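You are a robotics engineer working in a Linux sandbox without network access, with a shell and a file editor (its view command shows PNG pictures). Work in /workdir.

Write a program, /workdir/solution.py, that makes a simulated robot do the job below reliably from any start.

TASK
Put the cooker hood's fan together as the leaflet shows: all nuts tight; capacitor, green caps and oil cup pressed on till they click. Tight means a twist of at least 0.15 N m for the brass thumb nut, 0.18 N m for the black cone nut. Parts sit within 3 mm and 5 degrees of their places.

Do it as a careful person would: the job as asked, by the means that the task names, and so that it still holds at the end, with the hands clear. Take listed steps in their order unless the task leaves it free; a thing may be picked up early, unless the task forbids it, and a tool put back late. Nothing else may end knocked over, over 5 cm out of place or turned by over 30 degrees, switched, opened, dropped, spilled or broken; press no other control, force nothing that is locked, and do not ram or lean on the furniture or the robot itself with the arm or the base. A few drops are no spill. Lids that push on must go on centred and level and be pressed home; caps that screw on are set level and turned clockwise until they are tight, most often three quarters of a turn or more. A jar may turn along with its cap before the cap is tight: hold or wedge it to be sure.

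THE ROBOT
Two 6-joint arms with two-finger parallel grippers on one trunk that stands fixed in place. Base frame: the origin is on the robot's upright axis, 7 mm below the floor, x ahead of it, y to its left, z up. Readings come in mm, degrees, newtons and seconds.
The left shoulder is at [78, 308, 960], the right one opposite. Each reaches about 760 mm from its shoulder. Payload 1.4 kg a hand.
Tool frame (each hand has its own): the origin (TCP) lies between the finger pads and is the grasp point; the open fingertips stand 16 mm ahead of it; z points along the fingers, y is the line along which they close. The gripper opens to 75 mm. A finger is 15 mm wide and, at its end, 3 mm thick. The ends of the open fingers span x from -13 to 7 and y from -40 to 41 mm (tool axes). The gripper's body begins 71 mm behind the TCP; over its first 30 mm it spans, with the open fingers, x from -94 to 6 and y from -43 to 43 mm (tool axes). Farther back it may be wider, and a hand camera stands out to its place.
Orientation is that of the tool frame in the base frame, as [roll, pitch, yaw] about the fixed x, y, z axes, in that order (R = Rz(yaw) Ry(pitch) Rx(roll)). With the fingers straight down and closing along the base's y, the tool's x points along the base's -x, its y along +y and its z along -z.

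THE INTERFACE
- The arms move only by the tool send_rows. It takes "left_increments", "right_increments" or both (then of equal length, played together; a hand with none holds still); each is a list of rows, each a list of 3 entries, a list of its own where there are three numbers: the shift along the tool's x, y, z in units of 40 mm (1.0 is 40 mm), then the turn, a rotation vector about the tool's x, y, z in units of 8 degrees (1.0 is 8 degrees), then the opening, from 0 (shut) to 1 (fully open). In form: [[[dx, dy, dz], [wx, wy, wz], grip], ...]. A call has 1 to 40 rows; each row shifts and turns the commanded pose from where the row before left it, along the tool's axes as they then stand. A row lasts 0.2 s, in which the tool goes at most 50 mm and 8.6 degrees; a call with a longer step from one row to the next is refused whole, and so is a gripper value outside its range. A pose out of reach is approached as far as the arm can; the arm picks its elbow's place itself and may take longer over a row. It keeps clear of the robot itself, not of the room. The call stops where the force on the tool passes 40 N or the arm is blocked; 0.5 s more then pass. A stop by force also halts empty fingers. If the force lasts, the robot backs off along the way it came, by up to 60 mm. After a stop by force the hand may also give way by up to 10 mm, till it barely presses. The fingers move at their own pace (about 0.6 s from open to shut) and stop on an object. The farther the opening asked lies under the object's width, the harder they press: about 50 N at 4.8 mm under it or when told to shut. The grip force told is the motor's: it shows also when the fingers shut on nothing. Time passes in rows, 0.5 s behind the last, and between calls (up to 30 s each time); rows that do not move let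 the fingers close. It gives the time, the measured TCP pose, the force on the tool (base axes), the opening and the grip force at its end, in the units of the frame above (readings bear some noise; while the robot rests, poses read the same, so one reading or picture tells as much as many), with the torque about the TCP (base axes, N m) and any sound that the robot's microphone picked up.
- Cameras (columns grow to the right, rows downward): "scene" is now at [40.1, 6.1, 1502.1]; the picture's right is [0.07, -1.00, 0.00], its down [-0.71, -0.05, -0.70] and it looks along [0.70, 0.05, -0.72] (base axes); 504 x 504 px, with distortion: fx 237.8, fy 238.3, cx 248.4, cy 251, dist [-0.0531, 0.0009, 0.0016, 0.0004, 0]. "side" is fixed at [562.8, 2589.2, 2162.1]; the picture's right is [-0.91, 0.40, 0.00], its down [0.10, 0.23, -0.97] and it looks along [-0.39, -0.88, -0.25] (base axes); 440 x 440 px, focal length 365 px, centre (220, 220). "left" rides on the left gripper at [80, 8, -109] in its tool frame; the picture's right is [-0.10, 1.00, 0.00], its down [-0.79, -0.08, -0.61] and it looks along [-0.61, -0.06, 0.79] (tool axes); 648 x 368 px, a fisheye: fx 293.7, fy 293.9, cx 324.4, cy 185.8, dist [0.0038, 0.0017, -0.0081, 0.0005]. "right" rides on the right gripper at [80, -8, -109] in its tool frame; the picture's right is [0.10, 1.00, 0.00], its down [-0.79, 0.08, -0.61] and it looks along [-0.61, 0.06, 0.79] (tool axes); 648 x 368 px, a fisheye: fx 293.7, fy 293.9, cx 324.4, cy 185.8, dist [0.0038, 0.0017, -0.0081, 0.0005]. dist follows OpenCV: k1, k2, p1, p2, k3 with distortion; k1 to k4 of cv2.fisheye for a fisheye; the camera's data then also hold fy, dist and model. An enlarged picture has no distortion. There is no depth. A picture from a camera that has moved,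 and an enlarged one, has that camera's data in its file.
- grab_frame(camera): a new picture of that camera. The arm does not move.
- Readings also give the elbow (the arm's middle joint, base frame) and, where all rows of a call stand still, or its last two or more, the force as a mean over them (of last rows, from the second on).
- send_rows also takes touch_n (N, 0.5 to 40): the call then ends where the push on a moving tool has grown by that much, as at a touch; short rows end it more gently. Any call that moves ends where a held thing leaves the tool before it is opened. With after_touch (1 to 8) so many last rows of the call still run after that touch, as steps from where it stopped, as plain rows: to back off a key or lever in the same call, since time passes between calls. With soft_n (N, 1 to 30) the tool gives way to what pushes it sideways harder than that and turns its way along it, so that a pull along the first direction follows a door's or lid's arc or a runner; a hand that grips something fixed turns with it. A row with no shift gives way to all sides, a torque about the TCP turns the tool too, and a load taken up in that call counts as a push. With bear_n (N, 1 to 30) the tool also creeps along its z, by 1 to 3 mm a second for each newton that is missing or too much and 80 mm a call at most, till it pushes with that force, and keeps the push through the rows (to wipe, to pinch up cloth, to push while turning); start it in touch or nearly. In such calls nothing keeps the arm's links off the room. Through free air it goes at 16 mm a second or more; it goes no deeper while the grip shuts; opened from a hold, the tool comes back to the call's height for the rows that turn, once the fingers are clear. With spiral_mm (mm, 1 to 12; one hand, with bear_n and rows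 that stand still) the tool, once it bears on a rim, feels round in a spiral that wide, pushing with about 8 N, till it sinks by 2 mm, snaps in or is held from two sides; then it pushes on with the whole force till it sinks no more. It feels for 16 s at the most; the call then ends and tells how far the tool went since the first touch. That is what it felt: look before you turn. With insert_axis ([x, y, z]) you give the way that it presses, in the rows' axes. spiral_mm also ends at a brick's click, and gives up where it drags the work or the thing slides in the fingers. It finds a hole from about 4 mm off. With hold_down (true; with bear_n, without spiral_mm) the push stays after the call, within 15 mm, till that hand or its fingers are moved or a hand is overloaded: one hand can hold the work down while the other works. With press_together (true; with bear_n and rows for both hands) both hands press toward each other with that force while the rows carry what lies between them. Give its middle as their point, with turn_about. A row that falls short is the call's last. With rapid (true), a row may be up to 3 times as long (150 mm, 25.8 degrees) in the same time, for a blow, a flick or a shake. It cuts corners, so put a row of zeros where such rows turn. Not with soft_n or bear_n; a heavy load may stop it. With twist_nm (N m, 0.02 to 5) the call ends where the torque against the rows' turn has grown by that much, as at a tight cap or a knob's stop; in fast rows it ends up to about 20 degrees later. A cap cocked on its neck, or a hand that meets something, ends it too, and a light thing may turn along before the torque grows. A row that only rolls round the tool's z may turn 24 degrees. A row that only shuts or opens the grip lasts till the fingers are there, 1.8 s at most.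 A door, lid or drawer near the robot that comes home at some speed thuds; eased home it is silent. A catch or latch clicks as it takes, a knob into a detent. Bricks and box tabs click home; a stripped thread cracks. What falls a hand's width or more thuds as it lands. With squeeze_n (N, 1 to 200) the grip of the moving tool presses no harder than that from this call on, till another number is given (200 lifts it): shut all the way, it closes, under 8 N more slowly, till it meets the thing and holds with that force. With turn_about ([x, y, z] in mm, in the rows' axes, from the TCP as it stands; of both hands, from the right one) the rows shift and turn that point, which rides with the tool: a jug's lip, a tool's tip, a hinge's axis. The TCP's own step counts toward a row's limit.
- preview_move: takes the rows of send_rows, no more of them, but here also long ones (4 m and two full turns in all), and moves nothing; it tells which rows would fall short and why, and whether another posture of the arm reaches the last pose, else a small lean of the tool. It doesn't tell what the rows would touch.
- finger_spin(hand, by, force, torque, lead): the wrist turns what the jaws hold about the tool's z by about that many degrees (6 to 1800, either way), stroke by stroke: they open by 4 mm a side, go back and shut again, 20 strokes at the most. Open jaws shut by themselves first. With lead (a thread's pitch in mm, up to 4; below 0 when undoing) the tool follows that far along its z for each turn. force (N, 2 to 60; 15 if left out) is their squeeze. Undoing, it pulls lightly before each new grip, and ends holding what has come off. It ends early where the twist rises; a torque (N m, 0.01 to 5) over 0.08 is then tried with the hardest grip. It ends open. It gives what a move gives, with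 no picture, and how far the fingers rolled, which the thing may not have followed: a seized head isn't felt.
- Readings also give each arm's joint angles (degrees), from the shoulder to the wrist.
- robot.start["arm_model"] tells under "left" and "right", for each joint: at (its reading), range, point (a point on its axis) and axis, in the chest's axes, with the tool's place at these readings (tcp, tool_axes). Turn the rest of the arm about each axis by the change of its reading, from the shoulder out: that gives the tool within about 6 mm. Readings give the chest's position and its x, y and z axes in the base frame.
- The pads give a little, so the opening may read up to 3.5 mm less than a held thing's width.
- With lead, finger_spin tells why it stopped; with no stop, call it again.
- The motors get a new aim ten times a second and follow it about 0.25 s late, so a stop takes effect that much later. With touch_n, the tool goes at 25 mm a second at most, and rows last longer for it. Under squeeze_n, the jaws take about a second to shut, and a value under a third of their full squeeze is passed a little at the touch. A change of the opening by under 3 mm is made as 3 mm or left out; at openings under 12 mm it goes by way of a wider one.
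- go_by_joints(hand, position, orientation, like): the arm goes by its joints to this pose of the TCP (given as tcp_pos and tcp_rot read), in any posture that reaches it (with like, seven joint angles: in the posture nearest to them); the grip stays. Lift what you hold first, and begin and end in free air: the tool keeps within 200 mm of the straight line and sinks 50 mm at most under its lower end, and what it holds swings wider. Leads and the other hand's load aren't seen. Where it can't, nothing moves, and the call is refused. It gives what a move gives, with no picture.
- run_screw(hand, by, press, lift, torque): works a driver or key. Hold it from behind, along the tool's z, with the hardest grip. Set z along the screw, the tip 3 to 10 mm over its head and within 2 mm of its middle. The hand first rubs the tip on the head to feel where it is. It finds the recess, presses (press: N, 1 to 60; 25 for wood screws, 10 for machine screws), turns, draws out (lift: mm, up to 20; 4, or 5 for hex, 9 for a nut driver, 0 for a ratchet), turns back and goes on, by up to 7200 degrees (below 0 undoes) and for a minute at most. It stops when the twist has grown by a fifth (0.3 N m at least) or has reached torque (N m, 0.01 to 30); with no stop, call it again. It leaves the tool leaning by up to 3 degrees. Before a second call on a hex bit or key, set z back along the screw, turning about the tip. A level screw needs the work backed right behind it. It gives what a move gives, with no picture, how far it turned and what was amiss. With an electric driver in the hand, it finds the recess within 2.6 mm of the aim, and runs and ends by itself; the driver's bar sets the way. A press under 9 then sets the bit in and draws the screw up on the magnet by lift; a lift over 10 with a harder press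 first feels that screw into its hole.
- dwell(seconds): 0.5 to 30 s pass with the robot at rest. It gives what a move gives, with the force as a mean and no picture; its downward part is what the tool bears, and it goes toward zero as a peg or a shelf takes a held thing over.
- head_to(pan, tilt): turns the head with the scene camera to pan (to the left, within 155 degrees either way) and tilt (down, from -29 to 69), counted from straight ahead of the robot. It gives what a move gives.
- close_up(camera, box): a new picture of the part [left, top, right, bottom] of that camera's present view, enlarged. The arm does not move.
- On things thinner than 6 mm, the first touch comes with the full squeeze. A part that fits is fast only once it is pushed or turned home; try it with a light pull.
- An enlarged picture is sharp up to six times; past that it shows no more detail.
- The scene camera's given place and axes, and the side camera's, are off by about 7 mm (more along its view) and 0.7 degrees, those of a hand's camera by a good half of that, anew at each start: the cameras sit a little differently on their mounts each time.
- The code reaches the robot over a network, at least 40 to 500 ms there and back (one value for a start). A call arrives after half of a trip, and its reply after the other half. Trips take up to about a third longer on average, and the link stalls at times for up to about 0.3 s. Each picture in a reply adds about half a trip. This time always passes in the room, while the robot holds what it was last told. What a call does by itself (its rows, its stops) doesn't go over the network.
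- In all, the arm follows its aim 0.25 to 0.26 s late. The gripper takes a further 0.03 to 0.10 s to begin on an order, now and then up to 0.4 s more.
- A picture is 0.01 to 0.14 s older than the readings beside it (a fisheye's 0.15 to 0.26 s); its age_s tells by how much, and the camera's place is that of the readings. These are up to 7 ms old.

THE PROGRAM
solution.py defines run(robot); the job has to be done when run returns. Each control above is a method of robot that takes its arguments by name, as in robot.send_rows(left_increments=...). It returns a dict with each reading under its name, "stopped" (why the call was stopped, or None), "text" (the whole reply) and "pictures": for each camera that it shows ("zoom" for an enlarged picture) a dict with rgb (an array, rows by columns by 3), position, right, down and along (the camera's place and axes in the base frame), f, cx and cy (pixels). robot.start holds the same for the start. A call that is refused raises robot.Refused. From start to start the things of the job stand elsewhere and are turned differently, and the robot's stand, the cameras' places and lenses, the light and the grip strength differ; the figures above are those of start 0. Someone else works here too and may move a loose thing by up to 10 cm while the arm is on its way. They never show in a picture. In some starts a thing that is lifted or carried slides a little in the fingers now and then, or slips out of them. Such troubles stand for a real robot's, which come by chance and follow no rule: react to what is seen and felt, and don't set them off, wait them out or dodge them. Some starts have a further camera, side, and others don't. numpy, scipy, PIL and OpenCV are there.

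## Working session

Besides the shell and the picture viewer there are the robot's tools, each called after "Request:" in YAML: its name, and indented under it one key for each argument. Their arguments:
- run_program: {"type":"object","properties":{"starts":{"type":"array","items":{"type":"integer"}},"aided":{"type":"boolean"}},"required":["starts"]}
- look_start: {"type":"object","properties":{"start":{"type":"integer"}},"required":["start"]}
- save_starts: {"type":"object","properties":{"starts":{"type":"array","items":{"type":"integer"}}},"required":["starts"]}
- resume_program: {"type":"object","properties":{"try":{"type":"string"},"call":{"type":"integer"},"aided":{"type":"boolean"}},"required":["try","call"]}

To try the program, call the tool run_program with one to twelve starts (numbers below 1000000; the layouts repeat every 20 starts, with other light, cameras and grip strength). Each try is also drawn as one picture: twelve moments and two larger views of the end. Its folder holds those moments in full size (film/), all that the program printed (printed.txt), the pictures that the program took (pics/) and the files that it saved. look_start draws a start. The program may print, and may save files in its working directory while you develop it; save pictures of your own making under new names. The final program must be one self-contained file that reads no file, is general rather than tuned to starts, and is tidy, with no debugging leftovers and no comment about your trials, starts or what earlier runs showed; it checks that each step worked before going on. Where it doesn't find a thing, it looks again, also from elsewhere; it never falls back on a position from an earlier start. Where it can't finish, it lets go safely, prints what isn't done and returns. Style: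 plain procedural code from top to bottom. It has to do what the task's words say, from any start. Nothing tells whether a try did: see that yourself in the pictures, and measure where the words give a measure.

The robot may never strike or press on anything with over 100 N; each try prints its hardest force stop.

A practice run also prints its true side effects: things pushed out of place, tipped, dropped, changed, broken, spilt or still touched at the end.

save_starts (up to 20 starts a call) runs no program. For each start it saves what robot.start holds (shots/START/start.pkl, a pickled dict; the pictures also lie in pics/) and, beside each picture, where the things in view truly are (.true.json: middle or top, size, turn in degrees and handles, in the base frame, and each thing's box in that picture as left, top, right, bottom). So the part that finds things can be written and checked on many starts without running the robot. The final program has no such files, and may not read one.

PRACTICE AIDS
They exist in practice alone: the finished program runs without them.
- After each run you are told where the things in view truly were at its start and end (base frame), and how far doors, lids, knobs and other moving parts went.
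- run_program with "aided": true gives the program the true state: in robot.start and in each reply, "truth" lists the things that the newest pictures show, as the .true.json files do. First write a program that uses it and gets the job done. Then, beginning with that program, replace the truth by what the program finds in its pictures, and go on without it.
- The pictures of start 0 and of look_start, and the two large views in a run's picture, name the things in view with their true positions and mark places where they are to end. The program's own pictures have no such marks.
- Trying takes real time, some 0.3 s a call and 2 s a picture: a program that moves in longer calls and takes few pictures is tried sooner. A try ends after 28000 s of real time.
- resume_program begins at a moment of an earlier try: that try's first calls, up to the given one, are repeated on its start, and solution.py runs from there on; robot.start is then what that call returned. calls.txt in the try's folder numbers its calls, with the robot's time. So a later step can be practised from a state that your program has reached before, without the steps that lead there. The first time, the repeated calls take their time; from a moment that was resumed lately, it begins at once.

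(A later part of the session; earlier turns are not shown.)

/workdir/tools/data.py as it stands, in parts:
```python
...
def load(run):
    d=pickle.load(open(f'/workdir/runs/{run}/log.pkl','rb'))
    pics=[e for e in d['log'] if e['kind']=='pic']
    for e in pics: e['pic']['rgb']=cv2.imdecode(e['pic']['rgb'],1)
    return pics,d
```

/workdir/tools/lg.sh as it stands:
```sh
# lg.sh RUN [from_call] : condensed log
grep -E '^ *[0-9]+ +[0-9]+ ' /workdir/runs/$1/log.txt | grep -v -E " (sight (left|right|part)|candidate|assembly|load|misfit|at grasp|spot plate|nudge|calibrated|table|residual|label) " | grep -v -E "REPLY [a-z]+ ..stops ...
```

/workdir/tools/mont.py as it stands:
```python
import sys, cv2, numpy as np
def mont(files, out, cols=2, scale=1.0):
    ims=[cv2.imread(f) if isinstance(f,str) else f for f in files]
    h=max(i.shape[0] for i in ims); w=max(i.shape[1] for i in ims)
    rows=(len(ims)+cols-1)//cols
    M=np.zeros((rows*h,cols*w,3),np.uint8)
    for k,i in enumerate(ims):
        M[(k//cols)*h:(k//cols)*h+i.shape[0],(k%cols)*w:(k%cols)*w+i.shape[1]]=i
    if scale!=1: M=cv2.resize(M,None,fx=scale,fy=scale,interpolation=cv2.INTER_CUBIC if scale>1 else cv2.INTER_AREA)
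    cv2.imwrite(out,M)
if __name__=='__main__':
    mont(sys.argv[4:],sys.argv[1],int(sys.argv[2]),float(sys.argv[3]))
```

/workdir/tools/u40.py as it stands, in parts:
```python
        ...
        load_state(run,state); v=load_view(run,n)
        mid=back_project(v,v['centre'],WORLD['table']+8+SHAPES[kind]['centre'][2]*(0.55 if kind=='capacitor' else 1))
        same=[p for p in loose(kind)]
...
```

```bash
cd /workdir/tools && sed -i "s/mid=back_project(v,v\['centre'\],/mid=back_project(v,np.array(v['rgb'].shape[1::-1])\/2,/" u40.py && (python3 u40.py 038_start128 038_start122 038_start124 038_start126 038_start127 > ../tmp/u40a.txt 2>&1 & python3 u40.py 038_start129 038_start131 038_start132 038_start135 038_start136 038_start137 038_start138 > ../tmp/u40b.txt 2>&1; wait); cat > u40s.py <<'EOF'
import numpy as np,collections
D=collections.defaultdict(list)
for f in 'ab':
    for l in open('/workdir/tmp/u40%s.txt'%f):
        w=l.split()
        if len(w)==9: D[w[1]].append([float(x) for x in w[:1]+w[2:]])
np.set_printoptions(precision=2,suppress=True,linewidth=200)
for k,v in D.items():
    v=np.array(v); t=v[v[:,3]>0.4]
    if not len(t): continue
    print(k,len(t),len(v),'score',np.percentile(t[:,3],[0,10,50]),'own',np.percentile(t[:,5],[0,10,50]),'share',np.percentile(t[:,6],[0,10,50]),'ground',np.percentile(t[:,7],[50,90,100]))
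    for r in t[(t[:,6]<0.6)][:4]: print('    ',r)
EOF
python3 u40s.py 2>&1 | tail -40
```

```text
capacitor 32 33 score [0.62 0.74 0.84] own [0.12 0.18 0.36] share [0.32 0.51 0.79] ground [0.01 0.09 0.14]
     [122.    59.     0.83   0.83   0.     0.22   0.59   0.03]
     [126.    52.     0.92   0.91   1.     0.19   0.32   0.09]
     [135.   131.     0.92   0.92   1.     0.16   0.43   0.13]
     [136.    54.     0.7    0.7    1.     0.26   0.38   0.07]
rubber_mount 59 60 score [0.58 0.79 0.89] own [0.   0.69 0.76] share [0.9  0.93 1.  ] ground [0.   0.   0.01]
motor 11 11 score [0.67 0.68 0.71] own [0.17 0.18 0.21] share [0.89 0.89 0.91] ground [0.04 0.05 0.05]
thumb_nut 28 29 score [0.49 0.52 0.56] own [0.27 0.38 0.56] share [0.92 0.93 0.97] ground [0.   0.01 0.03]
housing 16 19 score [0.58 0.62 0.73] own [0.44 0.46 0.56] share [0.92 0.94 0.98] ground [0.01 0.02 0.04]
spacer 15 21 score [0.5  0.51 0.82] own [0.   0.   0.38] share [0.   0.   0.82] ground [0.01 0.96 0.98]
     [128.   218.     0.67   0.52  31.     0.     0.     0.95]
     [128.   227.     0.56   0.5   32.     0.     0.     0.92]
     [128.   245.     0.57   0.53  35.     0.     0.     0.97]
     [128.   247.     0.58   0.54  34.     0.     0.     0.93]
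impeller 9 9 score [0.57 0.62 0.69] own [0.53 0.58 0.63] share [0.77 0.83 0.86] ground [0.06 0.09 0.11]
grease_guard 24 32 score [0.42 0.42 0.61] own [0.39 0.42 0.52] share [0.69 0.72 0.84] ground [0.04 0.07 0.08]
cone_nut 7 7 score [0.57 0.59 0.63] own [0.47 0.49 0.51] share [0.92 0.95 0.99] ground [0. 0. 0.]
green_cap 22 22 score [0.72 0.77 0.84] own [0.6  0.68 0.74] share [1. 1. 1.] ground [0. 0. 0.]
oil_cup 7 7 score [0.59 0.64 0.76] own [0.13 0.15 0.17] share [0.2  0.27 0.37] ground [0.31 0.59 0.64]
     [122.   437.     0.68   0.68  16.     0.17   0.37   0.31]
     [126.   349.     0.67   0.7    0.     0.16   0.35   0.36]
     [127.   416.     0.78   0.77  15.     0.18   0.37   0.25]
     [129.   305.     0.65   0.59  17.     0.13   0.2    0.64]
```

```bash
cd /workdir && cat tmp/u40?.txt | awk '$7<0.1 && $5>0.3'; echo; grep grease tmp/u40?.txt | cut -d: -f2 | awk '{printf "%s:%s %s %s t%s | ", $1,$3,$4,$5,$6}'
```

```text
128 spacer 218 0.67 0.52 31 0.00 0.00 0.95
128 spacer 227 0.56 0.50 32 0.00 0.00 0.92
128 spacer 245 0.57 0.53 35 0.00 0.00 0.97
128 spacer 247 0.58 0.54 34 0.00 0.00 0.93
128 spacer 248 0.57 0.31 31 0.00 0.00 0.97
128 spacer 253 0.56 0.54 39 0.00 0.00 0.98
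128 spacer 262 0.56 0.51 35 0.00 0.00 0.92
138 rubber_mount 101 0.0 0.91 90 0.00 1.00 0.00
138 rubber_mount 139 0.0 0.58 89 0.00 0.90 0.00

128:201 0.36 0.37 t6 | 128:210 0.46 0.35 t9 | 128:214 0.47 0.49 t11 | 128:219 0.39 0.42 t1 | 128:223 0.39 0.39 t1 | 128:228 0.39 0.43 t11 | 128:232 0.41 0.58 t10 | 128:237 0.41 0.42 t1 | 128:241 0.36 0.48 t9 | 128:249 0.51 0.62 t10 | 128:252 0.43 0.42 t10 | 128:254 0.38 0.35 t9 | 128:258 0.39 0.40 t1 | 128:263 0.43 0.47 t8 | 122:420 0.63 0.53 t0 | 122:423 0.74 0.75 t0 | 122:424 0.76 0.62 t0 | 124:310 0.74 0.75 t0 | 124:315 0.58 0.70 t0 | 126:327 0.74 0.73 t8 | 126:332 0.62 0.59 t0 | 126:334 0.62 0.65 t0 | 126:335 0.54 0.32 t0 | 127:402 0.69 0.73 t0 | 129:288 0.28 0.28 t1 | 129:292 0.67 0.61 t0 | 129:293 0.77 0.36 t1 | 132:327 0.78 0.76 t5 | 132:330 0.55 0.75 t10 | 132:331 0.75 0.72 t10 | 132:336 0.55 0.68 t0 | 138:74 0.39 0.44 t9 | 
```

```bash
cd /workdir && sh tools/lg.sh 038_start138 | head -70 | cut -c1-130; python3 tools/mont.py tmp/m.png 3 0.5 runs/038_start138/v{101,139,074}.jpg
```

```text
145 STATE stock cpu 42.09
145 PULL right [7.36 -101.03 38.69] 48.0 [-56.65 -31.09 0. ] [-58.13 -22.95 0. 0. 0. 4.74]
159 find plate 68 0.74
159 pulled [-38.67 -24.67 0.86 0.02 -0.03 3.57]
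159 PULL left [50.3 -33.24 33.14] 24.0 [-29.78 -3.63 0. ] [-24.86 -5.51 0. 0. 0. -4.87]
169 find plate 70 0.82
169 pulled [-17.04 -4. 0.76 -0.07 -0.09 -3.41]
169 STATE plate cpu 46.44
169 ==== STEP 0 capacitor
172 inspect capacitor right 71 0.62 87.8 [1.51 1.31 -4.18]
172 PLAN capacitor None {'left': 10, 'right': 16} 47.64
172 PICK right capacitor (90, -48, 0) [382.83 -224.29 753.48]
177 inspect motor left 73 0.68 0.27 [0.64 -1.16 0.98]
180 inspect grease guard right 74 0.39 1.5 [-0.16 0.44 2.37]
188 inspect capacitor right 78 0.81 102.53 [-2.07 -2.45 7.04]
188 PLAN capacitor None {'left': 10, 'right': 16} 51.82
188 PICK right capacitor (90, -90, 0) [380.16 -226.86 764.86]
198 closed capacitor 31.0 32
200 SET DOWN right [369.82 -58.44 765.18] 90.0
203 down 0.32
207 inspect capacitor right 83 0.81 89.51 [0.5 -1.04 -0.38]
207 PLAN capacitor None {'left': 10, 'right': 16} 53.51
207 PICK right capacitor (90, -48, 0) [364.68 -57.77 765.33]
216 closed capacitor 31.0 32
218 SET DOWN right [364.82 -75.79 758.2 ] 13.0
223 down 0.96
227 inspect capacitor right 88 0.88 0.38 [5.05 0.53 -3.36]
227 PLAN capacitor (14, 'left', (180, 12, 0), -180) {'left': 10, 'right': 16} 55.24
227 PICK left capacitor (180, 12, 0) [365.7 -74.05 755.47]
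240 closed capacitor 17.0 18
242 STATE held242 cpu 55.54
252 lined up 0 0.35 [-6.03 3.98 -6.6 0.85 0.08 -0.09]
258 LANDED capacitor 97 [-0.2 1.18 0.68 4.01 6.71 -0.46] [-0.38 1.19 3.38 -0.65 0.41 -0.22] [0.5 -0.6 5.9]
260 bear 8 [2.7 -0.3 8.8] [-0.02 1.62 4.91 -0.09 0.14 -0.2 ] 17.0
261 bear 14 [1.2 -0.4 16. ] [0.7 1.43 7.14 -0.12 0.07 -0.18] 17.0
262 REPLY left ['heard: snap']
262 bear 20 [1.7 0.5 18.8] [3. -0.23 11.95 -0.43 -0.53 -0.23] 17.0
264 PUSHED [-0.37 1.37 10.49 -0.56 0.6 -0.27]
268 SEAT capacitor 100 0.86 [90.46 -84.7 11.63] 0.45
268 STATE 0 cpu 56.62
268 ==== STEP 1 rubber mount
269 inspect rubber mount left 101 0.0 0.0 [0.12 -0.09 0.21]
276 inspect rubber mount left 105 0.75 0.03 [-0.89 -0.8 -0.04]
276 PLAN rubber mount None {'left': 0, 'right': 999} 58.66
276 NO REGRASP rubber mount {'left': 0, 'right': 0}
277 inspect rubber mount left 106 0.86 0.07 [-0.08 -0.07 0.01]
277 PLAN rubber mount None {'left': 0, 'right': 999} 60.52
277 NO REGRASP rubber mount {'left': 0, 'right': 0}
278 inspect rubber mount left 107 0.9 0.11 [-0.03 0. 0.1 ]
278 PLAN rubber mount None {'left': 0, 'right': 999} 62.55
278 NO REGRASP rubber mount {'left': 0, 'right': 0}
279 inspect rubber mount left 108 0.89 0.09 [0.02 -0.01 -0.08]
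279 PLAN rubber mount None {'left': 0, 'right': 999} 64.53
279 NO REGRASP rubber mount {'left': 0, 'right': 0}
281 inspect rubber mount left 109 0.92 0.58 [-0.39 -0.15 2.83]
281 PLAN rubber mount (0, 'left', (60, 12, 0), 15) {'left': 0, 'right': 999} 66.83
281 PICK left rubber mount (60, 12, 0) [265.94 733.15 749.04]
291 closed rubber mount 18.2 20
293 STATE held293 cpu 67.09
303 lined up 0 0.53 [-0.75 0.14 -2.87 -0.66 0.26 -0. ]
309 lined up 1 0.54 [-1.07 0.64 -3.06 -0.42 0.32 -0. ]
311 WIGGLE [-0.69 0.49 6.27 -0.7 0.1 0. ]
313 LANDED rubber mount 119 [1.06 0.07 12.57 -0.38 0.42 -0. ] [1. -0.3 2.1]
315 bear 5 [0.3 1. 7.5] [1.17 -0.33 25.16 -0.4 -0.07 -0. ] 19.2
317 PUSHED [-1.79 0.88 26.22 -0.38 -0.69 -0.01]
321 SEAT rubber mount 122 0.89 [0.8 61.63 11.99] 0.15
321 STATE 1 cpu 68.69
321 ==== STEP 2 rubber mount
323 inspect rubber mount left 123 0.78 0.37 [0.52 0.1 0.5 ]
323 PLAN rubber mount (2, 'left', (60, 12, 0), 0) {'left': 0, 'right': 999} 70.3
```

```bash
cd /workdir && grep -l preview_move tmp/*.py tools/*.py src/*.py; ls runs | grep -E '^026'; python3 - <<'EOF'
import pickle
d=pickle.load(open('/workdir/tmp/body.pkl','rb'));print(type(d),len(d));print(d[0])
EOF
head -c 1500 runs/026*/log.txt; ls runs/026*/
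```

```text
tmp/x.py
026_start0
026_start3
026_start6
026_start9
<class 'tuple'> 2
[('left', array([-25. , -15.2,  99.7,  75. ,  90. ,   0. ])), ('left', array([-25.15345011, -14.49123039, 101.10653469,  73.39029004,
        89.03545837,  -1.446616  ])), ('left', array([-25.30690021, -13.78246078, 102.51306938,  71.78058009,
        88.07091675,  -2.893232  ])), ('left', array([-25.46035032, -13.07369117, 103.91960407,  70.17087013,
        87.10637512,  -4.339848  ])), ('left', array([-25.61380042, -12.36492156, 105.32613876,  68.56116017,
        86.14183349,  -5.786464  ])), ('left', array([-25.76725053, -11.65615195, 106.73267345,  66.95145022,
        85.17729186,  -7.23308001])), ('left', array([-25.92070064, -10.94738234, 108.13920814,  65.34174026,
        84.21275024,  -8.67969601])), ('left', array([-26.07415074, -10.23861272, 109.54574283,  63.7320303 ,
        83.24820861, -10.12631201])), ('left', array([-26.22760085,  -9.52984311, 110.95227752,  62.12232035,
        82.28366698, -11.57292801])), ('left', array([-26.38105095,  -8.8210735 , 112.35881221,  60.51261039,
        81.31912535, -13.01954401])), ('left', array([-26.53450106,  -8.11230389, 113.7653469 ,  58.90290043,
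        80.35458373, -14.46616001])), ('left', array([-26.68795117,  -7.40353428, 115.17188159,  57.29319048,
        79.3900421 , -15.91277601])), ('left', array([-26.84140127,  -6.69476467, 116.57841628,  55.68348052,
        78.42550047, -17.35939201])), ('left', array([-26.99485138,  -5.98599506, 117.98495097,  54.07377056,
        77.46095884, -18.80600801])), ('left', array([-27.14830148,  -5.27722545, 119.39148566,  52.46406061,
        76.49641722, -20.25262402])), ('left', array([-27.30175159,  -4.56845584, 120.79802035,  50.85435065,
        75.53187559, -21.69924002])), ('left', array([-27.4552017 ,  -3.85968623, 122.20455505,  49.24464069,
        74.56733396, -23.14585602])), ('left', array([-27.6086518 ,  -3.15091662, 123.61108974,  47.63493074,
        73.60279234, -24.59247202])), ('left', array([-27.76210191,  -2.44214701, 125.01762443,  46.02522078,
        72.63825071, -26.03908802])), ('left', array([-27.91555201,  -1.7333774 , 126.42415912,  44.41551082,
        71.67370908, -27.48570402])), ('left', array([-28.06900212,  -1.02460778, 127.83069381,  42.80580087,
        70.70916745, -28.93232002])), ('left', array([-28.22245223,  -0.31583817, 129.2372285 ,  41.19609091,
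        69.74462583, -30.37893602])), ('left', array([-28.37590233,   0.39293144, 130.64376319,  39.58638095,
        68.7800842 , -31.82555202])), ('left', array([-28.52935244,   1.10170105, 132.05029788,  37.976671  ,
        67.81554257, -33.27216802])), ('left', array([-28.68280254,   1.81047066, 133.45683257,  36.36696104,
        66.85100094, -34.71878403])), ('left', array([-28.83625265,   2.51924027, 134.86336726,  34.75725108,
        65.88645932, -36.16540003])), ('left', array([-28.98970276,   3.22800988, 136.26990195,  33.14754113,
        64.92191769, -37.61201603])), ('left', array([-29.14315286,   3.93677949, 137.67643664,  31.53783117,
        63.95737606, -39.05863203])), ('left', array([-29.29660297,   4.6455491 , 139.08297133,  29.92812121,
        62.99283444, -40.50524803])), ('left', array([-29.45005307,   5.35431871, 140.48950602,  28.31841126,
        62.02829281, -41.95186403])), ('left', array([-29.60350318,   6.06308832, 141.89604071,  26.7087013 ,
        61.06375118, -43.39848003])), ('left', array([-29.75695329,   6.77185793, 143.3025754 ,  25.09899134,
        60.09920955, -44.84509603])), ('left', array([-25. , -15.2,  99.7,  75. ,  90. ,   0. ])), ('left', array([-22.50738684, -14.31272357, 100.94755025,  74.23813   ,
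        91.66129584,  -2.08654315])), ('left', array([-20.01477369, -13.42544714, 102.19510051,  73.47626001,
        93.32259168,  -4.1730863 ])), ('left', array([-17.52216053, -12.53817071, 103.44265076,  72.71439001,
        94.98388752,  -6.25962945])), ('left', array([-15.02954738, -11.65089428, 104.69020101,  71.95252001,
        96.64518336,  -8.3461726 ])), ('left', array([-12.53693422, -10.76361784, 105.93775126,  71.19065001,
        98.3064792 , -10.43271575])), ('left', array([-10.04432107,  -9.87634141, 107.18530152,  70.42878002,
        99.96777504, -12.5192589 ])), ('left', array([ -7.55170791,  -8.98906498, 108.43285177,  69.66691002,
       101.62907088, -14.60580205])), ('left', array([ -5.05909476,  -8.10178855, 109.68040202,  68.90504002,
       103.29036672, -16.69234519])), ('left', array([ -2.5664816 ,  -7.21451212, 110.92795227,  68.14317002,
       104.95166256, -18.77888834])), ('left', array([-7.38684440e-02, -6.32723569e+00,  1.12175503e+02,  6.73813000e+01,
        1.06612958e+02, -2.08654315e+01])), ('left', array([  2.41874471,  -5.43995926, 113.42305278,  66.61943003,
       108.27425424, -22.95197464])), ('left', array([  4.91135787,  -4.55268283, 114.67060303,  65.85756003,
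       109.93555009, -25.03851779])), ('left', array([  7.40397102,  -3.66540639, 115.91815328,  65.09569003,
       111.59684593, -27.12506094])), ('left', array([  9.89658418,  -2.77812996, 117.16570354,  64.33382004,
       113.25814177, -29.21160409])), ('left', array([ 12.38919733,  -1.89085353, 118.41325379,  63.57195004,
       114.91943761, -31.29814724])), ('left', array([ 14.88181049,  -1.0035771 , 119.66080404,  62.81008004,
       116.58073345, -33.38469039])), ('left', array([ 1.73744236e+01, -1.16300670e-01,  1.20908354e+02,  6.20482100e+01,
        1.18242029e+02, -3.54712335e+01])), ('left', array([ 19.8670368 ,   0.77097576, 122.15590455,  61.28634005,
       119.90332513, -37.55777669])), ('left', array([ 22.35964996,   1.65825219, 123.4034548 ,  60.52447005,
       121.56462097, -39.64431984])), ('left', array([ 24.85226311,   2.54552862, 124.65100505,  59.76260005,
       123.22591681, -41.73086299])), ('left', array([ 27.34487627,   3.43280505, 125.8985553 ,  59.00073005,
       124.88721265, -43.81740614])), ('left', array([ 29.83748942,   4.32008149, 127.14610556,  58.23886006,
       126.54850849, -45.90394929])), ('left', array([ 32.33010258,   5.20735792, 128.39365581,  57.47699006,
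       128.20980433, -47.99049243])), ('left', array([ 34.82271573,   6.09463435, 129.64120606,  56.71512006,
       129.87110017, -50.07703558])), ('left', array([ 37.31532889,   6.98191078, 130.88875631,  55.95325006,
       131.53239601, -52.16357873])), ('left', array([ 39.80794205,   7.86918721, 132.13630657,  55.19138007,
       133.19369185, -54.25012188])), ('left', array([ 42.3005552 ,   8.75646364, 133.38385682,  54.42951007,
       134.85498769, -56.33666503])), ('left', array([ 44.79316836,   9.64374007, 134.63140707,  53.66764007,
       136.51628353, -58.42320818])), ('left', array([ 47.28578151,  10.5310165 , 135.87895732,  52.90577008,
       138.17757937, -60.50975133])), ('left', array([ 49.77839467,  11.41829294, 137.12650758,  52.14390008,
       139.83887521, -62.59629448])), ('left', array([ 52.27100782,  12.30556937, 138.37405783,  51.38203008,
       141.50017105, -64.68283763])), ('left', array([ 54.76362098,  13.1928458 , 139.62160808,  50.62016008,
       143.16146689, -66.76938078])), ('left', array([ 57.25623413,  14.08012223, 140.86915834,  49.85829009,
       144.82276273, -68.85592393])), ('left', array([ 59.74884729,  14.96739866, 142.11670859,  49.09642009,
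       146.48405858, -70.94246708])), ('left', array([ 62.24146045,  15.85467509, 143.36425884,  48.33455009,
       148.14535442, -73.02901023])), ('left', array([ 64.7340736 ,  16.74195152, 144.61180909,  47.57268009,
       149.80665026, -75.11555338])), ('left', array([-25. , -15.2,  99.7,  75. ,  90. ,   0. ])), ('left', array([-26.41127262, -13.86027636,  98.81927397,  74.41386923,
        89.95538414,   2.73669387])), ('left', array([-27.82254524, -12.52055272,  97.93854794,  73.82773846,
        89.91076829,   5.47338773])), ('left', array([-29.23381787, -11.18082908,  97.0578219 ,  73.24160769,
        89.86615243,   8.2100816 ])), ('left', array([-30.64509049,  -9.84110544,  96.17709587,  72.65547692,
        89.82153658,  10.94677547])), ('left', array([-32.05636311,  -8.5013818 ,  95.29636984,  72.06934615,
        89.77692072,  13.68346933])), ('left', array([-33.46763573,  -7.16165817,  94.41564381,  71.48321538,
        89.73230487,  16.4201632 ])), ('left', array([-34.87890836,  -5.82193453,  93.53491778,  70.89708461,
        89.68768901,  19.15685707])), ('left', array([-36.29018098,  -4.48221089,  92.65419175,  70.31095384,
        89.64307316,  21.89355093])), ('left', array([-37.7014536 ,  -3.14248725,  91.77346571,  69.72482306,
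        89.5984573 ,  24.6302448 ])), ('left', array([-39.11272622,  -1.80276361,  90.89273968,  69.13869229,
        89.55384145,  27.36693867])), ('left', array([-40.52399885,  -0.46303997,  90.01201365,  68.55256152,
        89.50922559,  30.10363254])), ('left', array([-41.93527147,   0.87668367,  89.13128762,  67.96643075,
        89.46460973,  32.8403264 ])), ('left', array([-43.34654409,   2.21640731,  88.25056159,  67.38029998,
        89.41999388,  35.57702027])), ('left', array([-44.75781671,   3.55613095,  87.36983555,  66.79416921,
        89.37537802,  38.31371414])), ('left', array([-46.16908934,   4.89585459,  86.48910952,  66.20803844,
        89.33076217,  41.050408  ])), ('left', array([-47.58036196,   6.23557823,  85.60838349,  65.62190767,
        89.28614631,  43.78710187])), ('left', array([-48.99163458,   7.57530187,  84.72765746,  65.0357769 ,
        89.24153046,  46.52379574])), ('left', array([-50.4029072 ,   8.9150255 ,  83.84693143,  64.44964613,
        89.1969146 ,  49.2604896 ])), ('left', array([-51.81417983,  10.25474914,  82.9662054 ,  63.86351536,
        89.15229875,  51.99718347])), ('left', array([-53.22545245,  11.59447278,  82.08547936,  63.27738459,
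        89.10768289,  54.73387734])), ('left', array([-54.63672507,  12.93419642,  81.20475333,  62.69125382,
        89.06306703,  57.4705712 ])), ('left', array([-56.04799769,  14.27392006,  80.3240273 ,  62.10512305,
        89.01845118,  60.20726507])), ('left', array([-57.45927031,  15.6136437 ,  79.44330127,  61.51899228,
        88.97383532,  62.94395894])), ('left', array([-58.87054294,  16.95336734,  78.56257524,  60.93286151,
        88.92921947,  65.6806528 ])), ('left', array([-60.28181556,  18.29309098,  77.68184921,  60.34673074,
        88.88460361,  68.41734667])), ('left', array([-61.69308818,  19.63281462,  76.80112317,  59.76059997,
        88.83998776,  71.15404054])), ('left', array([-63.1043608 ,  20.97253826,  75.92039714,  59.17446919,
        88.7953719 ,  73.89073441])), ('left', array([-64.51563343,  22.3122619 ,  75.03967111,  58.58833842,
        88.75075605,  76.62742827])), ('left', array([-65.92690605,  23.65198553,  74.15894508,  58.00220765,
        88.70614019,  79.36412214])), ('left', array([-67.33817867,  24.99170917,  73.27821905,  57.41607688,
        88.66152434,  82.10081601])), ('left', array([-68.74945129,  26.33143281,  72.39749301,  56.82994611,
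        88.61690848,  84.83750987])), ('left', array([-70.16072392,  27.67115645,  71.51676698,  56.24381534,
        88.57229262,  87.57420374])), ('left', array([-71.57199654,  29.01088009,  70.63604095,  55.65768457,
        88.52767677,  90.31089761])), ('left', array([-72.98326916,  30.35060373,  69.75531492,  55.0715538 ,
        88.48306091,  93.04759147])), ('left', array([-74.39454178,  31.69032737,  68.87458889,  54.48542303,
        88.43844506,  95.78428534])), ('left', array([-75.80581441,  33.03005101,  67.99386286,  53.89929226,
        88.3938292 ,  98.52097921])), ('left', array([-77.21708703,  34.36977465,  67.11313682,  53.31316149,
        88.34921335, 101.25767307])), ('left', array([-78.62835965,  35.70949829,  66.23241079,  52.72703072,
        88.30459749, 103.99436694])), ('left', array([-80.03963227,  37.04922193,  65.35168476,  52.14089995,
        88.25998164, 106.73106081])), ('left', array([-81.4509049 ,  38.38894556,  64.47095873,  51.55476918,
        88.21536578, 109.46775467])), ('left', array([-25. , -15.2,  99.7,  75. ,  90. ,   0. ])), ('left', array([-26.19228293, -14.9914685 , 100.36235559,  74.80086244,
        89.3669706 ,  -1.46191521])), ('left', array([-27.38456586, -14.782937  , 101.02471119,  74.60172488,
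        88.7339412 ,  -2.92383043])), ('left', array([-28.57684879, -14.5744055 , 101.68706678,  74.40258732,
        88.1009118 ,  -4.38574564])), ('left', array([-29.76913171, -14.365874  , 102.34942238,  74.20344976,
        87.4678824 ,  -5.84766086])), ('left', array([-30.96141464, -14.1573425 , 103.01177797,  74.00431219,
        86.834853  ,  -7.30957607])), ('left', array([-32.15369757, -13.948811  , 103.67413357,  73.80517463,
        86.2018236 ,  -8.77149129])), ('left', array([-33.3459805 , -13.7402795 , 104.33648916,  73.60603707,
        85.56879421, -10.2334065 ])), ('left', array([-34.53826343, -13.531748  , 104.99884476,  73.40689951,
        84.93576481, -11.69532172])), ('left', array([-35.73054636, -13.3232165 , 105.66120035,  73.20776195,
        84.30273541, -13.15723693])), ('left', array([-36.92282928, -13.114685  , 106.32355595,  73.00862439,
        83.66970601, -14.61915215])), ('left', array([-38.11511221, -12.9061535 , 106.98591154,  72.80948683,
        83.03667661, -16.08106736])), ('left', array([-39.30739514, -12.697622  , 107.64826714,  72.61034927,
        82.40364721, -17.54298257])), ('left', array([-40.49967807, -12.4890905 , 108.31062273,  72.41121171,
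        81.77061781, -19.00489779])), ('left', array([-41.691961  , -12.280559  , 108.97297832,  72.21207414,
        81.13758841, -20.466813  ])), ('left', array([-42.88424393, -12.0720275 , 109.63533392,  72.01293658,
        80.50455901, -21.92872822])), ('left', array([-44.07652686, -11.863496  , 110.29768951,  71.81379902,
        79.87152961, -23.39064343])), ('left', array([-45.26880978, -11.6549645 , 110.96004511,  71.61466146,
        79.23850021, -24.85255865])), ('left', array([-46.46109271, -11.446433  , 111.6224007 ,  71.4155239 ,
        78.60547081, -26.31447386])), ('left', array([-47.65337564, -11.2379015 , 112.2847563 ,  71.21638634,
        77.97244142, -27.77638908])), ('left', array([-48.84565857, -11.02937   , 112.94711189,  71.01724878,
        77.33941202, -29.23830429])), ('left', array([-50.0379415 , -10.8208385 , 113.60946749,  70.81811122,
< truncated lines 138-9879 >
...6    9 spot plate left 1 0.67
  21   12 sight left 2 0.68 [19.25 10.4  98.94 41.36 88.71  3.74] [-1.62 10.97 -3.28 -0.46 -0.93  0.02]
  25   14 sight left 3 0.72 [ 59.76 -11.88 118.23  42.5  113.59 106.15] [ 6.72  1.87  2.98 -1.16 -0.79 -0.4 ]
  31   16 sight left 4 0.76 [-19.77  13.55  98.81  47.38  45.83 -93.89] [ 1.7  -9.06  1.2  -0.72 -0.74  0.41]
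  36   18 sight left 5 0.64 [  0.23  42.84  63.55  79.96  43.22 -13.04] [-2.77 -2.33 -0.76  0.13  0.09 -0.13]
  40   20 sight left 6 0.68 [ 12.25  23.76  68.05  78.61  93.78 -88.31] [-1.28 -3.9   0.87  0.53 -0.06 -0.01]
  47   22 sight left 7 0.74 [ 38.73 -12.64 155.24 -27.34 100.74  74.33] [ 1.13 -2.49 -1.87  0.04 -0.14 -0.05]
  50   24 sight left 8 0.8 [15.13 28.44 67.69 72.32 78.56 95.61] [ 1.22  1.67 -0.84  0.1   0.22  0.09]
  56   26 sight left 9 0.7 [ 47.31  13.41  92.94  53.05 134.89   1.03] [-0.77 -0.97 -1.03 -0.39 -0.03 -0.32]
  60   28 sight left 10 0.7 [-19.49  -9.56 125.57  45.65  68.82 -13.76] [ 0.48  0.1  -0.13  0.06 -0.23  0.18]
  65   30 sight left 11 0.76 [ 11.68  16.97 102.21  21.09  76.7  -80.72] [-0.39 -0.38 -0.13 -0.27  0.01 -0.15]
  74   33 sight right 12 0.75 [ 39.08  16.78 101.35  24.78  87.08  -0.2 ] [22.44  8.98  1.17  0.48 -0.35  0.93]
  78   35 sight right 13 0.8 [ 12.85  40.54  56.08  72.48  55.31 -60.89] [ 0.58 -0.9  -0.4   0.12 -0.06 -0.22]
  83   37 sight right 14 0.76 [ 57.91   2.31 109.62  50.12 106.12 101.25] [ 2.22  1.22  0.23  0.28 -0.54  0.13]
  88   39 sight right 15 0.76 [ 58.76  22.52 runs/026_start0/:
calls.txt
film
film.png
log.txt
pics
printed.txt
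solution.py
state_0.pkl
state_1.pkl
state_2.pkl
state_3.pkl
state_4.pkl
state_5.pkl
state_6.pkl
state_7.pkl
state_8.pkl
state_9.pkl
state_held157.pkl
state_held262.pkl
state_held295.pkl
state_held327.pkl
state_held388.pkl
state_held516.pkl
state_held552.pkl
state_held588.pkl
state_held629.pkl
state_held672.pkl
state_plate.pkl
state_stock.pkl
v001.jpg
v002.jpg
v003.jpg
v004.jpg
v005.jpg
v006.jpg
v007.jpg
v008.jpg
v009.jpg
v010.jpg
v011.jpg
v012.jpg
v013.jpg
v014.jpg
v015.jpg
v016.jpg
v017.jpg
v018.jpg
v019.jpg
v020.jpg
v021.jpg
v022.jpg
v045.jpg
v046.jpg
v047.jpg
v048.jpg
v049.jpg
v050.jpg
v051.jpg
v052.jpg
v054.jpg
v055.jpg
v056.jpg
v057.jpg
v058.jpg
v059.jpg
v060.jpg
v061.jpg
v062.jpg
v063.jpg
v064.jpg
v065.jpg
v066.jpg
v067.jpg
v068.jpg
v069.jpg
v070.jpg
v071.jpg
v072.jpg
v073.jpg
v074.jpg
v075.jpg
v076.jpg
v077.jpg
v078.jpg
v079.jpg
v080.jpg
v081.jpg
v082.jpg
v083.jpg
v084.jpg
v085.jpg
v086.jpg
v087.jpg
v088.jpg
v089.jpg
v090.jpg
v091.jpg
v092.jpg
v093.jpg
v094.jpg
v095.jpg
v096.jpg
v097.jpg
v098.jpg
v099.jpg
v100.jpg
v101.jpg
v102.jpg
v103.jpg
v104.jpg
v105.jpg
v106.jpg
v107.jpg
v108.jpg
v109.jpg
v110.jpg
v111.jpg
v112.jpg
v113.jpg
v114.jpg
v115.jpg
v116.jpg
v117.jpg
v118.jpg
v119.jpg
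v120.jpg
v121.jpg
v122.jpg
v123.jpg
v124.jpg
v125.jpg
v126.jpg
v127.jpg
v128.jpg
v129.jpg
v130.jpg
v131.jpg
v132.jpg
v133.jpg
v134.jpg
v135.jpg
v136.jpg
v137.jpg
v138.jpg
v139.jpg
v140.jpg
v141.jpg
v142.jpg
v143.jpg
v144.jpg
v145.jpg
v146.jpg
v147.jpg
v148.jpg
v149.jpg
v150.jpg
v151.jpg
v152.jpg
v153.jpg
v154.jpg
v155.jpg
v156.jpg
v157.jpg
v158.jpg
v159.jpg
v160.jpg
v161.jpg
v162.jpg
v163.jpg
v164.jpg
v165.jpg
v166.jpg
v167.jpg
v168.jpg
v169.jpg
v170.jpg
v171.jpg
v172.jpg
v173.jpg
v174.jpg
v175.jpg
v176.jpg
v177.jpg
v178.jpg
v179.jpg
v180.jpg
v181.jpg
v182.jpg
v183.jpg
v184.jpg
v185.jpg
v186.jpg
v187.jpg
v188.jpg
v189.jpg
v190.jpg
v191.jpg
v192.jpg
v193.jpg
v194.jpg
v195.jpg
v196.jpg
v197.jpg
v198.jpg
v199.jpg
v200.jpg
v201.jpg
v202.jpg
v203.jpg
v204.jpg
v205.jpg
v206.jpg
v207.jpg
v208.jpg
v209.jpg
v210.jpg
v211.jpg
v212.jpg
v213.jpg
v214.jpg
v215.jpg
v216.jpg
v217.jpg
v218.jpg
v219.jpg
v220.jpg
v221.jpg
v222.jpg
v223.jpg
v224.jpg
v225.jpg
v226.jpg
v227.jpg
v228.jpg
v229.jpg
v230.jpg
v231.jpg
v232.jpg
v233.jpg
v234.jpg
v235.jpg
v236.jpg
v237.jpg
v238.jpg
v239.jpg
v240.jpg
v241.jpg
v242.jpg
v243.jpg
v244.jpg
v248.jpg
v249.jpg
v250.jpg
v251.jpg
v252.jpg
v253.jpg
v254.jpg
v258.jpg
v262.jpg
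v263.jpg
view001.pkl
view002.pkl
view003.pkl
view004.pkl
view005.pkl
view006.pkl
view007.pkl
view008.pkl
view009.pkl
view010.pkl
view011.pkl
view012.pkl
view013.pkl
view014.pkl
view015.pkl
view016.pkl
view017.pkl
view018.pkl
view019.pkl
view020.pkl
view021.pkl
view022.pkl
view023.pkl
view024.pkl
view025.pkl
view026.pkl
view027.pkl
view028.pkl
view029.pkl
view030.pkl
view031.pkl
view032.pkl
view033.pkl
view034.pkl
view035.pkl
view036.pkl
view037.pkl
view038.pkl
view039.pkl
view040.pkl
view041.pkl
view042.pkl
view043.pkl
view044.pkl
view045.pkl
view046.pkl
view047.pkl
view048.pkl
view049.pkl
view050.pkl
view051.pkl
view052.pkl
view053.pkl
view054.pkl
view055.pkl
view056.pkl
view057.pkl
view058.pkl
view059.pkl
view060.pkl
view061.pkl
view062.pkl
view063.pkl
view064.pkl
view065.pkl
view066.pkl
view067.pkl
view068.pkl
view069.pkl
view070.pkl
view071.pkl
view072.pkl
view073.pkl
view074.pkl
view075.pkl
view076.pkl
view077.pkl
view078.pkl
view079.pkl
view080.pkl
view081.pkl
view082.pkl
view083.pkl
view084.pkl
view085.pkl
view086.pkl
view087.pkl
view088.pkl
view089.pkl
view090.pkl
view091.pkl
view092.pkl
view093.pkl
view094.pkl
view095.pkl
view096.pkl
view097.pkl
view098.pkl
view099.pkl
view100.pkl
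view101.pkl
view102.pkl
view103.pkl
view104.pkl
view105.pkl
view106.pkl
view107.pkl
view108.pkl
view109.pkl
view110.pkl
view111.pkl
view112.pkl
view113.pkl
view114.pkl
view115.pkl
view116.pkl
view117.pkl
view118.pkl
view119.pkl
view120.pkl
view121.pkl
view122.pkl
view123.pkl
view124.pkl
view125.pkl
view126.pkl
view127.pkl
view128.pkl
view129.pkl
view130.pkl
view131.pkl
view132.pkl
view133.pkl
view134.pkl
view135.pkl
view136.pkl
view137.pkl
view138.pkl
view139.pkl
view140.pkl
view141.pkl
view142.pkl
view143.pkl
view144.pkl
view145.pkl
view146.pkl
view147.pkl
view148.pkl
view149.pkl
view150.pkl
view151.pkl
view152.pkl
view153.pkl
view154.pkl
view155.pkl
view156.pkl
view157.pkl
view158.pkl
view159.pkl
view160.pkl
view161.pkl
view162.pkl
view163.pkl
view164.pkl
view165.pkl
view166.pkl
view167.pkl
view168.pkl
view169.pkl
view170.pkl
view171.pkl
view172.pkl
view173.pkl
view174.pkl
view175.pkl
view176.pkl
view177.pkl
view178.pkl
view179.pkl
view180.pkl
view181.pkl
view182.pkl
view183.pkl
view184.pkl
view185.pkl
view186.pkl
view187.pkl
view188.pkl
view189.pkl
view190.pkl
view191.pkl
view192.pkl
view193.pkl
view194.pkl
view195.pkl
view196.pkl
view197.pkl
view198.pkl
view199.pkl
view200.pkl
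view201.pkl
view202.pkl
view203.pkl
view204.pkl
view205.pkl
view206.pkl
view207.pkl
view208.pkl
view209.pkl
view210.pkl
view211.pkl
view212.pkl
view213.pkl
view214.pkl
view215.pkl
view216.pkl
view217.pkl
view218.pkl
view219.pkl
view220.pkl
view221.pkl
view222.pkl
view223.pkl
view224.pkl
view225.pkl
view226.pkl
view227.pkl
view228.pkl
view229.pkl
view230.pkl
view231.pkl
view232.pkl
view233.pkl
view234.pkl
view235.pkl
view236.pkl
view237.pkl
view238.pkl
view239.pkl
view240.pkl
view241.pkl
view242.pkl
view243.pkl
view244.pkl
view245.pkl
view246.pkl
view247.pkl
view248.pkl
view249.pkl
view250.pkl
view251.pkl
view252.pkl
view253.pkl
view254.pkl
view255.pkl
view256.pkl
view257.pkl
view258.pkl
view259.pkl
view260.pkl
view261.pkl
view262.pkl
view263.pkl

runs/026_start3/:
calls.txt
film
film.png
log.txt
pics
printed.txt
solution.py
state_held165.pkl
state_held278.pkl
state_plate.pkl
state_stock.pkl
v001.jpg
v002.jpg
v003.jpg
v004.jpg
v005.jpg
v006.jpg
v007.jpg
v008.jpg
v009.jpg
v010.jpg
v011.jpg
v012.jpg
v013.jpg
v014.jpg
v015.jpg
v016.jpg
v017.jpg
v018.jpg
v019.jpg
v020.jpg
v021.jpg
v022.jpg
v045.jpg
v046.jpg
v047.jpg
v048.jpg
v049.jpg
v050.jpg
v051.jpg
v052.jpg
v054.jpg
v055.jpg
v056.jpg
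v057.jpg
v058.jpg
v059.jpg
v060.jpg
v061.jpg
v062.jpg
v063.jpg
v064.jpg
v065.jpg
v066.jpg
v067.jpg
v068.jpg
v069.jpg
v070.jpg
v071.jpg
v072.jpg
v073.jpg
v074.jpg
v075.jpg
v076.jpg
v077.jpg
v078.jpg
v079.jpg
v080.jpg
v081.jpg
v082.jpg
v083.jpg
v084.jpg
v085.jpg
v086.jpg
v088.jpg
v089.jpg
v090.jpg
v091.jpg
v092.jpg
v093.jpg
v094.jpg
v095.jpg
v096.jpg
v097.jpg
v098.jpg
v099.jpg
v100.jpg
v101.jpg
v102.jpg
v103.jpg
v104.jpg
v105.jpg
v106.jpg
v107.jpg
v108.jpg
v109.jpg
v110.jpg
v111.jpg
v112.jpg
v113.jpg
v114.jpg
v115.jpg
v116.jpg
v117.jpg
v118.jpg
v120.jpg
v121.jpg
v122.jpg
v123.jpg
view001.pkl
view002.pkl
view003.pkl
view004.pkl
view005.pkl
view006.pkl
view007.pkl
view008.pkl
view009.pkl
view010.pkl
view011.pkl
view012.pkl
view013.pkl
view014.pkl
view015.pkl
view016.pkl
view017.pkl
view018.pkl
view019.pkl
view020.pkl
view021.pkl
view022.pkl
view023.pkl
view024.pkl
view025.pkl
view026.pkl
view027.pkl
view028.pkl
view029.pkl
view030.pkl
view031.pkl
view032.pkl
view033.pkl
view034.pkl
view035.pkl
view036.pkl
view037.pkl
view038.pkl
view039.pkl
view040.pkl
view041.pkl
view042.pkl
view043.pkl
view044.pkl
view045.pkl
view046.pkl
view047.pkl
view048.pkl
view049.pkl
view050.pkl
view051.pkl
view052.pkl
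view053.pkl
view054.pkl
view055.pkl
view056.pkl
view057.pkl
view058.pkl
view059.pkl
view060.pkl
view061.pkl
view062.pkl
view063.pkl
view064.pkl
view065.pkl
view066.pkl
view067.pkl
view068.pkl
view069.pkl
view070.pkl
view071.pkl
view072.pkl
view073.pkl
view074.pkl
view075.pkl
view076.pkl
view077.pkl
view078.pkl
view079.pkl
view080.pkl
view081.pkl
view082.pkl
view083.pkl
view084.pkl
view085.pkl
view086.pkl
view087.pkl
view088.pkl
view089.pkl
view090.pkl
view091.pkl
view092.pkl
view093.pkl
view094.pkl
view095.pkl
view096.pkl
view097.pkl
view098.pkl
view099.pkl
view100.pkl
view101.pkl
view102.pkl
view103.pkl
view104.pkl
view105.pkl
view106.pkl
view107.pkl
view108.pkl
view109.pkl
view110.pkl
view111.pkl
view112.pkl
view113.pkl
view114.pkl
view115.pkl
view116.pkl
view117.pkl
view118.pkl
view119.pkl
view120.pkl
view121.pkl
view122.pkl
view123.pkl

runs/026_start6/:
calls.txt
film
film.png
log.txt
pics
printed.txt
solution.py
state_held178.pkl
state_held283.pkl
state_held373.pkl
state_plate.pkl
state_stock.pkl
v001.jpg
v002.jpg
v003.jpg
v004.jpg
v005.jpg
v006.jpg
v007.jpg
v008.jpg
v009.jpg
v010.jpg
v011.jpg
v012.jpg
v013.jpg
v014.jpg
v015.jpg
v016.jpg
v017.jpg
v018.jpg
v019.jpg
v020.jpg
v021.jpg
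v022.jpg
v045.jpg
v046.jpg
v047.jpg
v048.jpg
v049.jpg
v050.jpg
v051.jpg
v052.jpg
v053.jpg
v054.jpg
v055.jpg
v056.jpg
v058.jpg
v059.jpg
v060.jpg
v061.jpg
v062.jpg
v063.jpg
v064.jpg
v065.jpg
v066.jpg
v067.jpg
v068.jpg
v069.jpg
v070.jpg
v071.jpg
v072.jpg
v073.jpg
v074.jpg
v075.jpg
v076.jpg
v077.jpg
v078.jpg
v079.jpg
v080.jpg
v081.jpg
v082.jpg
v083.jpg
v084.jpg
v085.jpg
v086.jpg
v087.jpg
v089.jpg
v090.jpg
v091.jpg
v092.jpg
v093.jpg
v094.jpg
v095.jpg
v096.jpg
v097.jpg
v098.jpg
v099.jpg
v100.jpg
v101.jpg
v102.jpg
v103.jpg
v104.jpg
v105.jpg
v106.jpg
v107.jpg
v108.jpg
v109.jpg
v110.jpg
v111.jpg
v112.jpg
v113.jpg
v114.jpg
v115.jpg
v116.jpg
v117.jpg
v118.jpg
v120.jpg
v121.jpg
v122.jpg
v123.jpg
v124.jpg
v125.jpg
v126.jpg
v127.jpg
v128.jpg
v129.jpg
v130.jpg
v131.jpg
v132.jpg
v133.jpg
view001.pkl
view002.pkl
view003.pkl
view004.pkl
view005.pkl
view006.pkl
view007.pkl
view008.pkl
view009.pkl
view010.pkl
view011.pkl
view012.pkl
view013.pkl
view014.pkl
view015.pkl
view016.pkl
view017.pkl
view018.pkl
view019.pkl
view020.pkl
view021.pkl
view022.pkl
view023.pkl
view024.pkl
view025.pkl
view026.pkl
view027.pkl
view028.pkl
view029.pkl
view030.pkl
view031.pkl
view032.pkl
view033.pkl
view034.pkl
view035.pkl
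view036.pkl
view037.pkl
view038.pkl
view039.pkl
view040.pkl
view041.pkl
view042.pkl
view043.pkl
view044.pkl
view045.pkl
view046.pkl
view047.pkl
view048.pkl
view049.pkl
view050.pkl
view051.pkl
view052.pkl
view053.pkl
view054.pkl
view055.pkl
view056.pkl
view057.pkl
view058.pkl
view059.pkl
view060.pkl
view061.pkl
view062.pkl
view063.pkl
view064.pkl
view065.pkl
view066.pkl
view067.pkl
view068.pkl
view069.pkl
view070.pkl
view071.pkl
view072.pkl
view073.pkl
view074.pkl
view075.pkl
view076.pkl
view077.pkl
view078.pkl
view079.pkl
view080.pkl
view081.pkl
view082.pkl
view083.pkl
view084.pkl
view085.pkl
view086.pkl
view087.pkl
view088.pkl
view089.pkl
view090.pkl
view091.pkl
view092.pkl
view093.pkl
view094.pkl
view095.pkl
view096.pkl
view097.pkl
view098.pkl
view099.pkl
view100.pkl
view101.pkl
view102.pkl
view103.pkl
view104.pkl
view105.pkl
view106.pkl
view107.pkl
view108.pkl
view109.pkl
view110.pkl
view111.pkl
view112.pkl
view113.pkl
view114.pkl
view115.pkl
view116.pkl
view117.pkl
view118.pkl
view119.pkl
view120.pkl
view121.pkl
view122.pkl
view123.pkl
view124.pkl
view125.pkl
view126.pkl
view127.pkl
view128.pkl
view129.pkl
view130.pkl
view131.pkl
view132.pkl
view133.pkl
view134.pkl

runs/026_start9/:
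calls.txt
film
film.png
log.txt
pics
printed.txt
solution.py
state_held144.pkl
state_held246.pkl
state_held349.pkl
state_plate.pkl
state_stock.pkl
v001.jpg
v002.jpg
v003.jpg
v004.jpg
v005.jpg
v006.jpg
v007.jpg
v008.jpg
v009.jpg
v010.jpg
v011.jpg
v012.jpg
v013.jpg
v014.jpg
v015.jpg
v016.jpg
v017.jpg
v018.jpg
v019.jpg
v020.jpg
v021.jpg
v022.jpg
v045.jpg
v046.jpg
v047.jpg
v048.jpg
v049.jpg
v050.jpg
v052.jpg
v053.jpg
v054.jpg
v055.jpg
v056.jpg
v057.jpg
v058.jpg
v059.jpg
v060.jpg
v061.jpg
v062.jpg
v063.jpg
v064.jpg
v065.jpg
v066.jpg
v067.jpg
v068.jpg
v069.jpg
v070.jpg
v071.jpg
v072.jpg
v073.jpg
v074.jpg
v075.jpg
v076.jpg
v077.jpg
v078.jpg
v079.jpg
v080.jpg
v081.jpg
v083.jpg
v084.jpg
v085.jpg
v086.jpg
v087.jpg
v088.jpg
v089.jpg
v090.jpg
v091.jpg
v092.jpg
v093.jpg
v094.jpg
v095.jpg
v096.jpg
v097.jpg
v098.jpg
v099.jpg
v100.jpg
v101.jpg
v102.jpg
v103.jpg
v104.jpg
v105.jpg
v106.jpg
v107.jpg
v108.jpg
v109.jpg
v110.jpg
v111.jpg
v112.jpg
v113.jpg
v115.jpg
v116.jpg
v117.jpg
v118.jpg
v119.jpg
v120.jpg
v121.jpg
v122.jpg
v123.jpg
v124.jpg
view001.pkl
view002.pkl
view003.pkl
view004.pkl
view005.pkl
view006.pkl
view007.pkl
view008.pkl
view009.pkl
view010.pkl
view011.pkl
view012.pkl
view013.pkl
view014.pkl
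view015.pkl
view016.pkl
view017.pkl
view018.pkl
view019.pkl
view020.pkl
view021.pkl
view022.pkl
view023.pkl
view024.pkl
view025.pkl
view026.pkl
view027.pkl
view028.pkl
view029.pkl
view030.pkl
view031.pkl
view032.pkl
view033.pkl
view034.pkl
view035.pkl
view036.pkl
view037.pkl
view038.pkl
view039.pkl
view040.pkl
view041.pkl
view042.pkl
view043.pkl
view044.pkl
view045.pkl
view046.pkl
view047.pkl
view048.pkl
view049.pkl
view050.pkl
view051.pkl
view052.pkl
view053.pkl
view054.pkl
view055.pkl
view056.pkl
view057.pkl
view058.pkl
view059.pkl
view060.pkl
view061.pkl
view062.pkl
view063.pkl
view064.pkl
view065.pkl
view066.pkl
view067.pkl
view068.pkl
view069.pkl
view070.pkl
view071.pkl
view072.pkl
view073.pkl
view074.pkl
view075.pkl
view076.pkl
view077.pkl
view078.pkl
view079.pkl
view080.pkl
view081.pkl
view082.pkl
view083.pkl
view084.pkl
view085.pkl
view086.pkl
view087.pkl
view088.pkl
view089.pkl
view090.pkl
view091.pkl
view092.pkl
view093.pkl
view094.pkl
view095.pkl
view096.pkl
view097.pkl
view098.pkl
view099.pkl
view100.pkl
view101.pkl
view102.pkl
view103.pkl
view104.pkl
view105.pkl
view106.pkl
view107.pkl
view108.pkl
view109.pkl
view110.pkl
view111.pkl
view112.pkl
view113.pkl
view114.pkl
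view115.pkl
view116.pkl
view117.pkl
view118.pkl
view119.pkl
view120.pkl
view121.pkl
view122.pkl
view123.pkl
view124.pkl
view125.pkl
```

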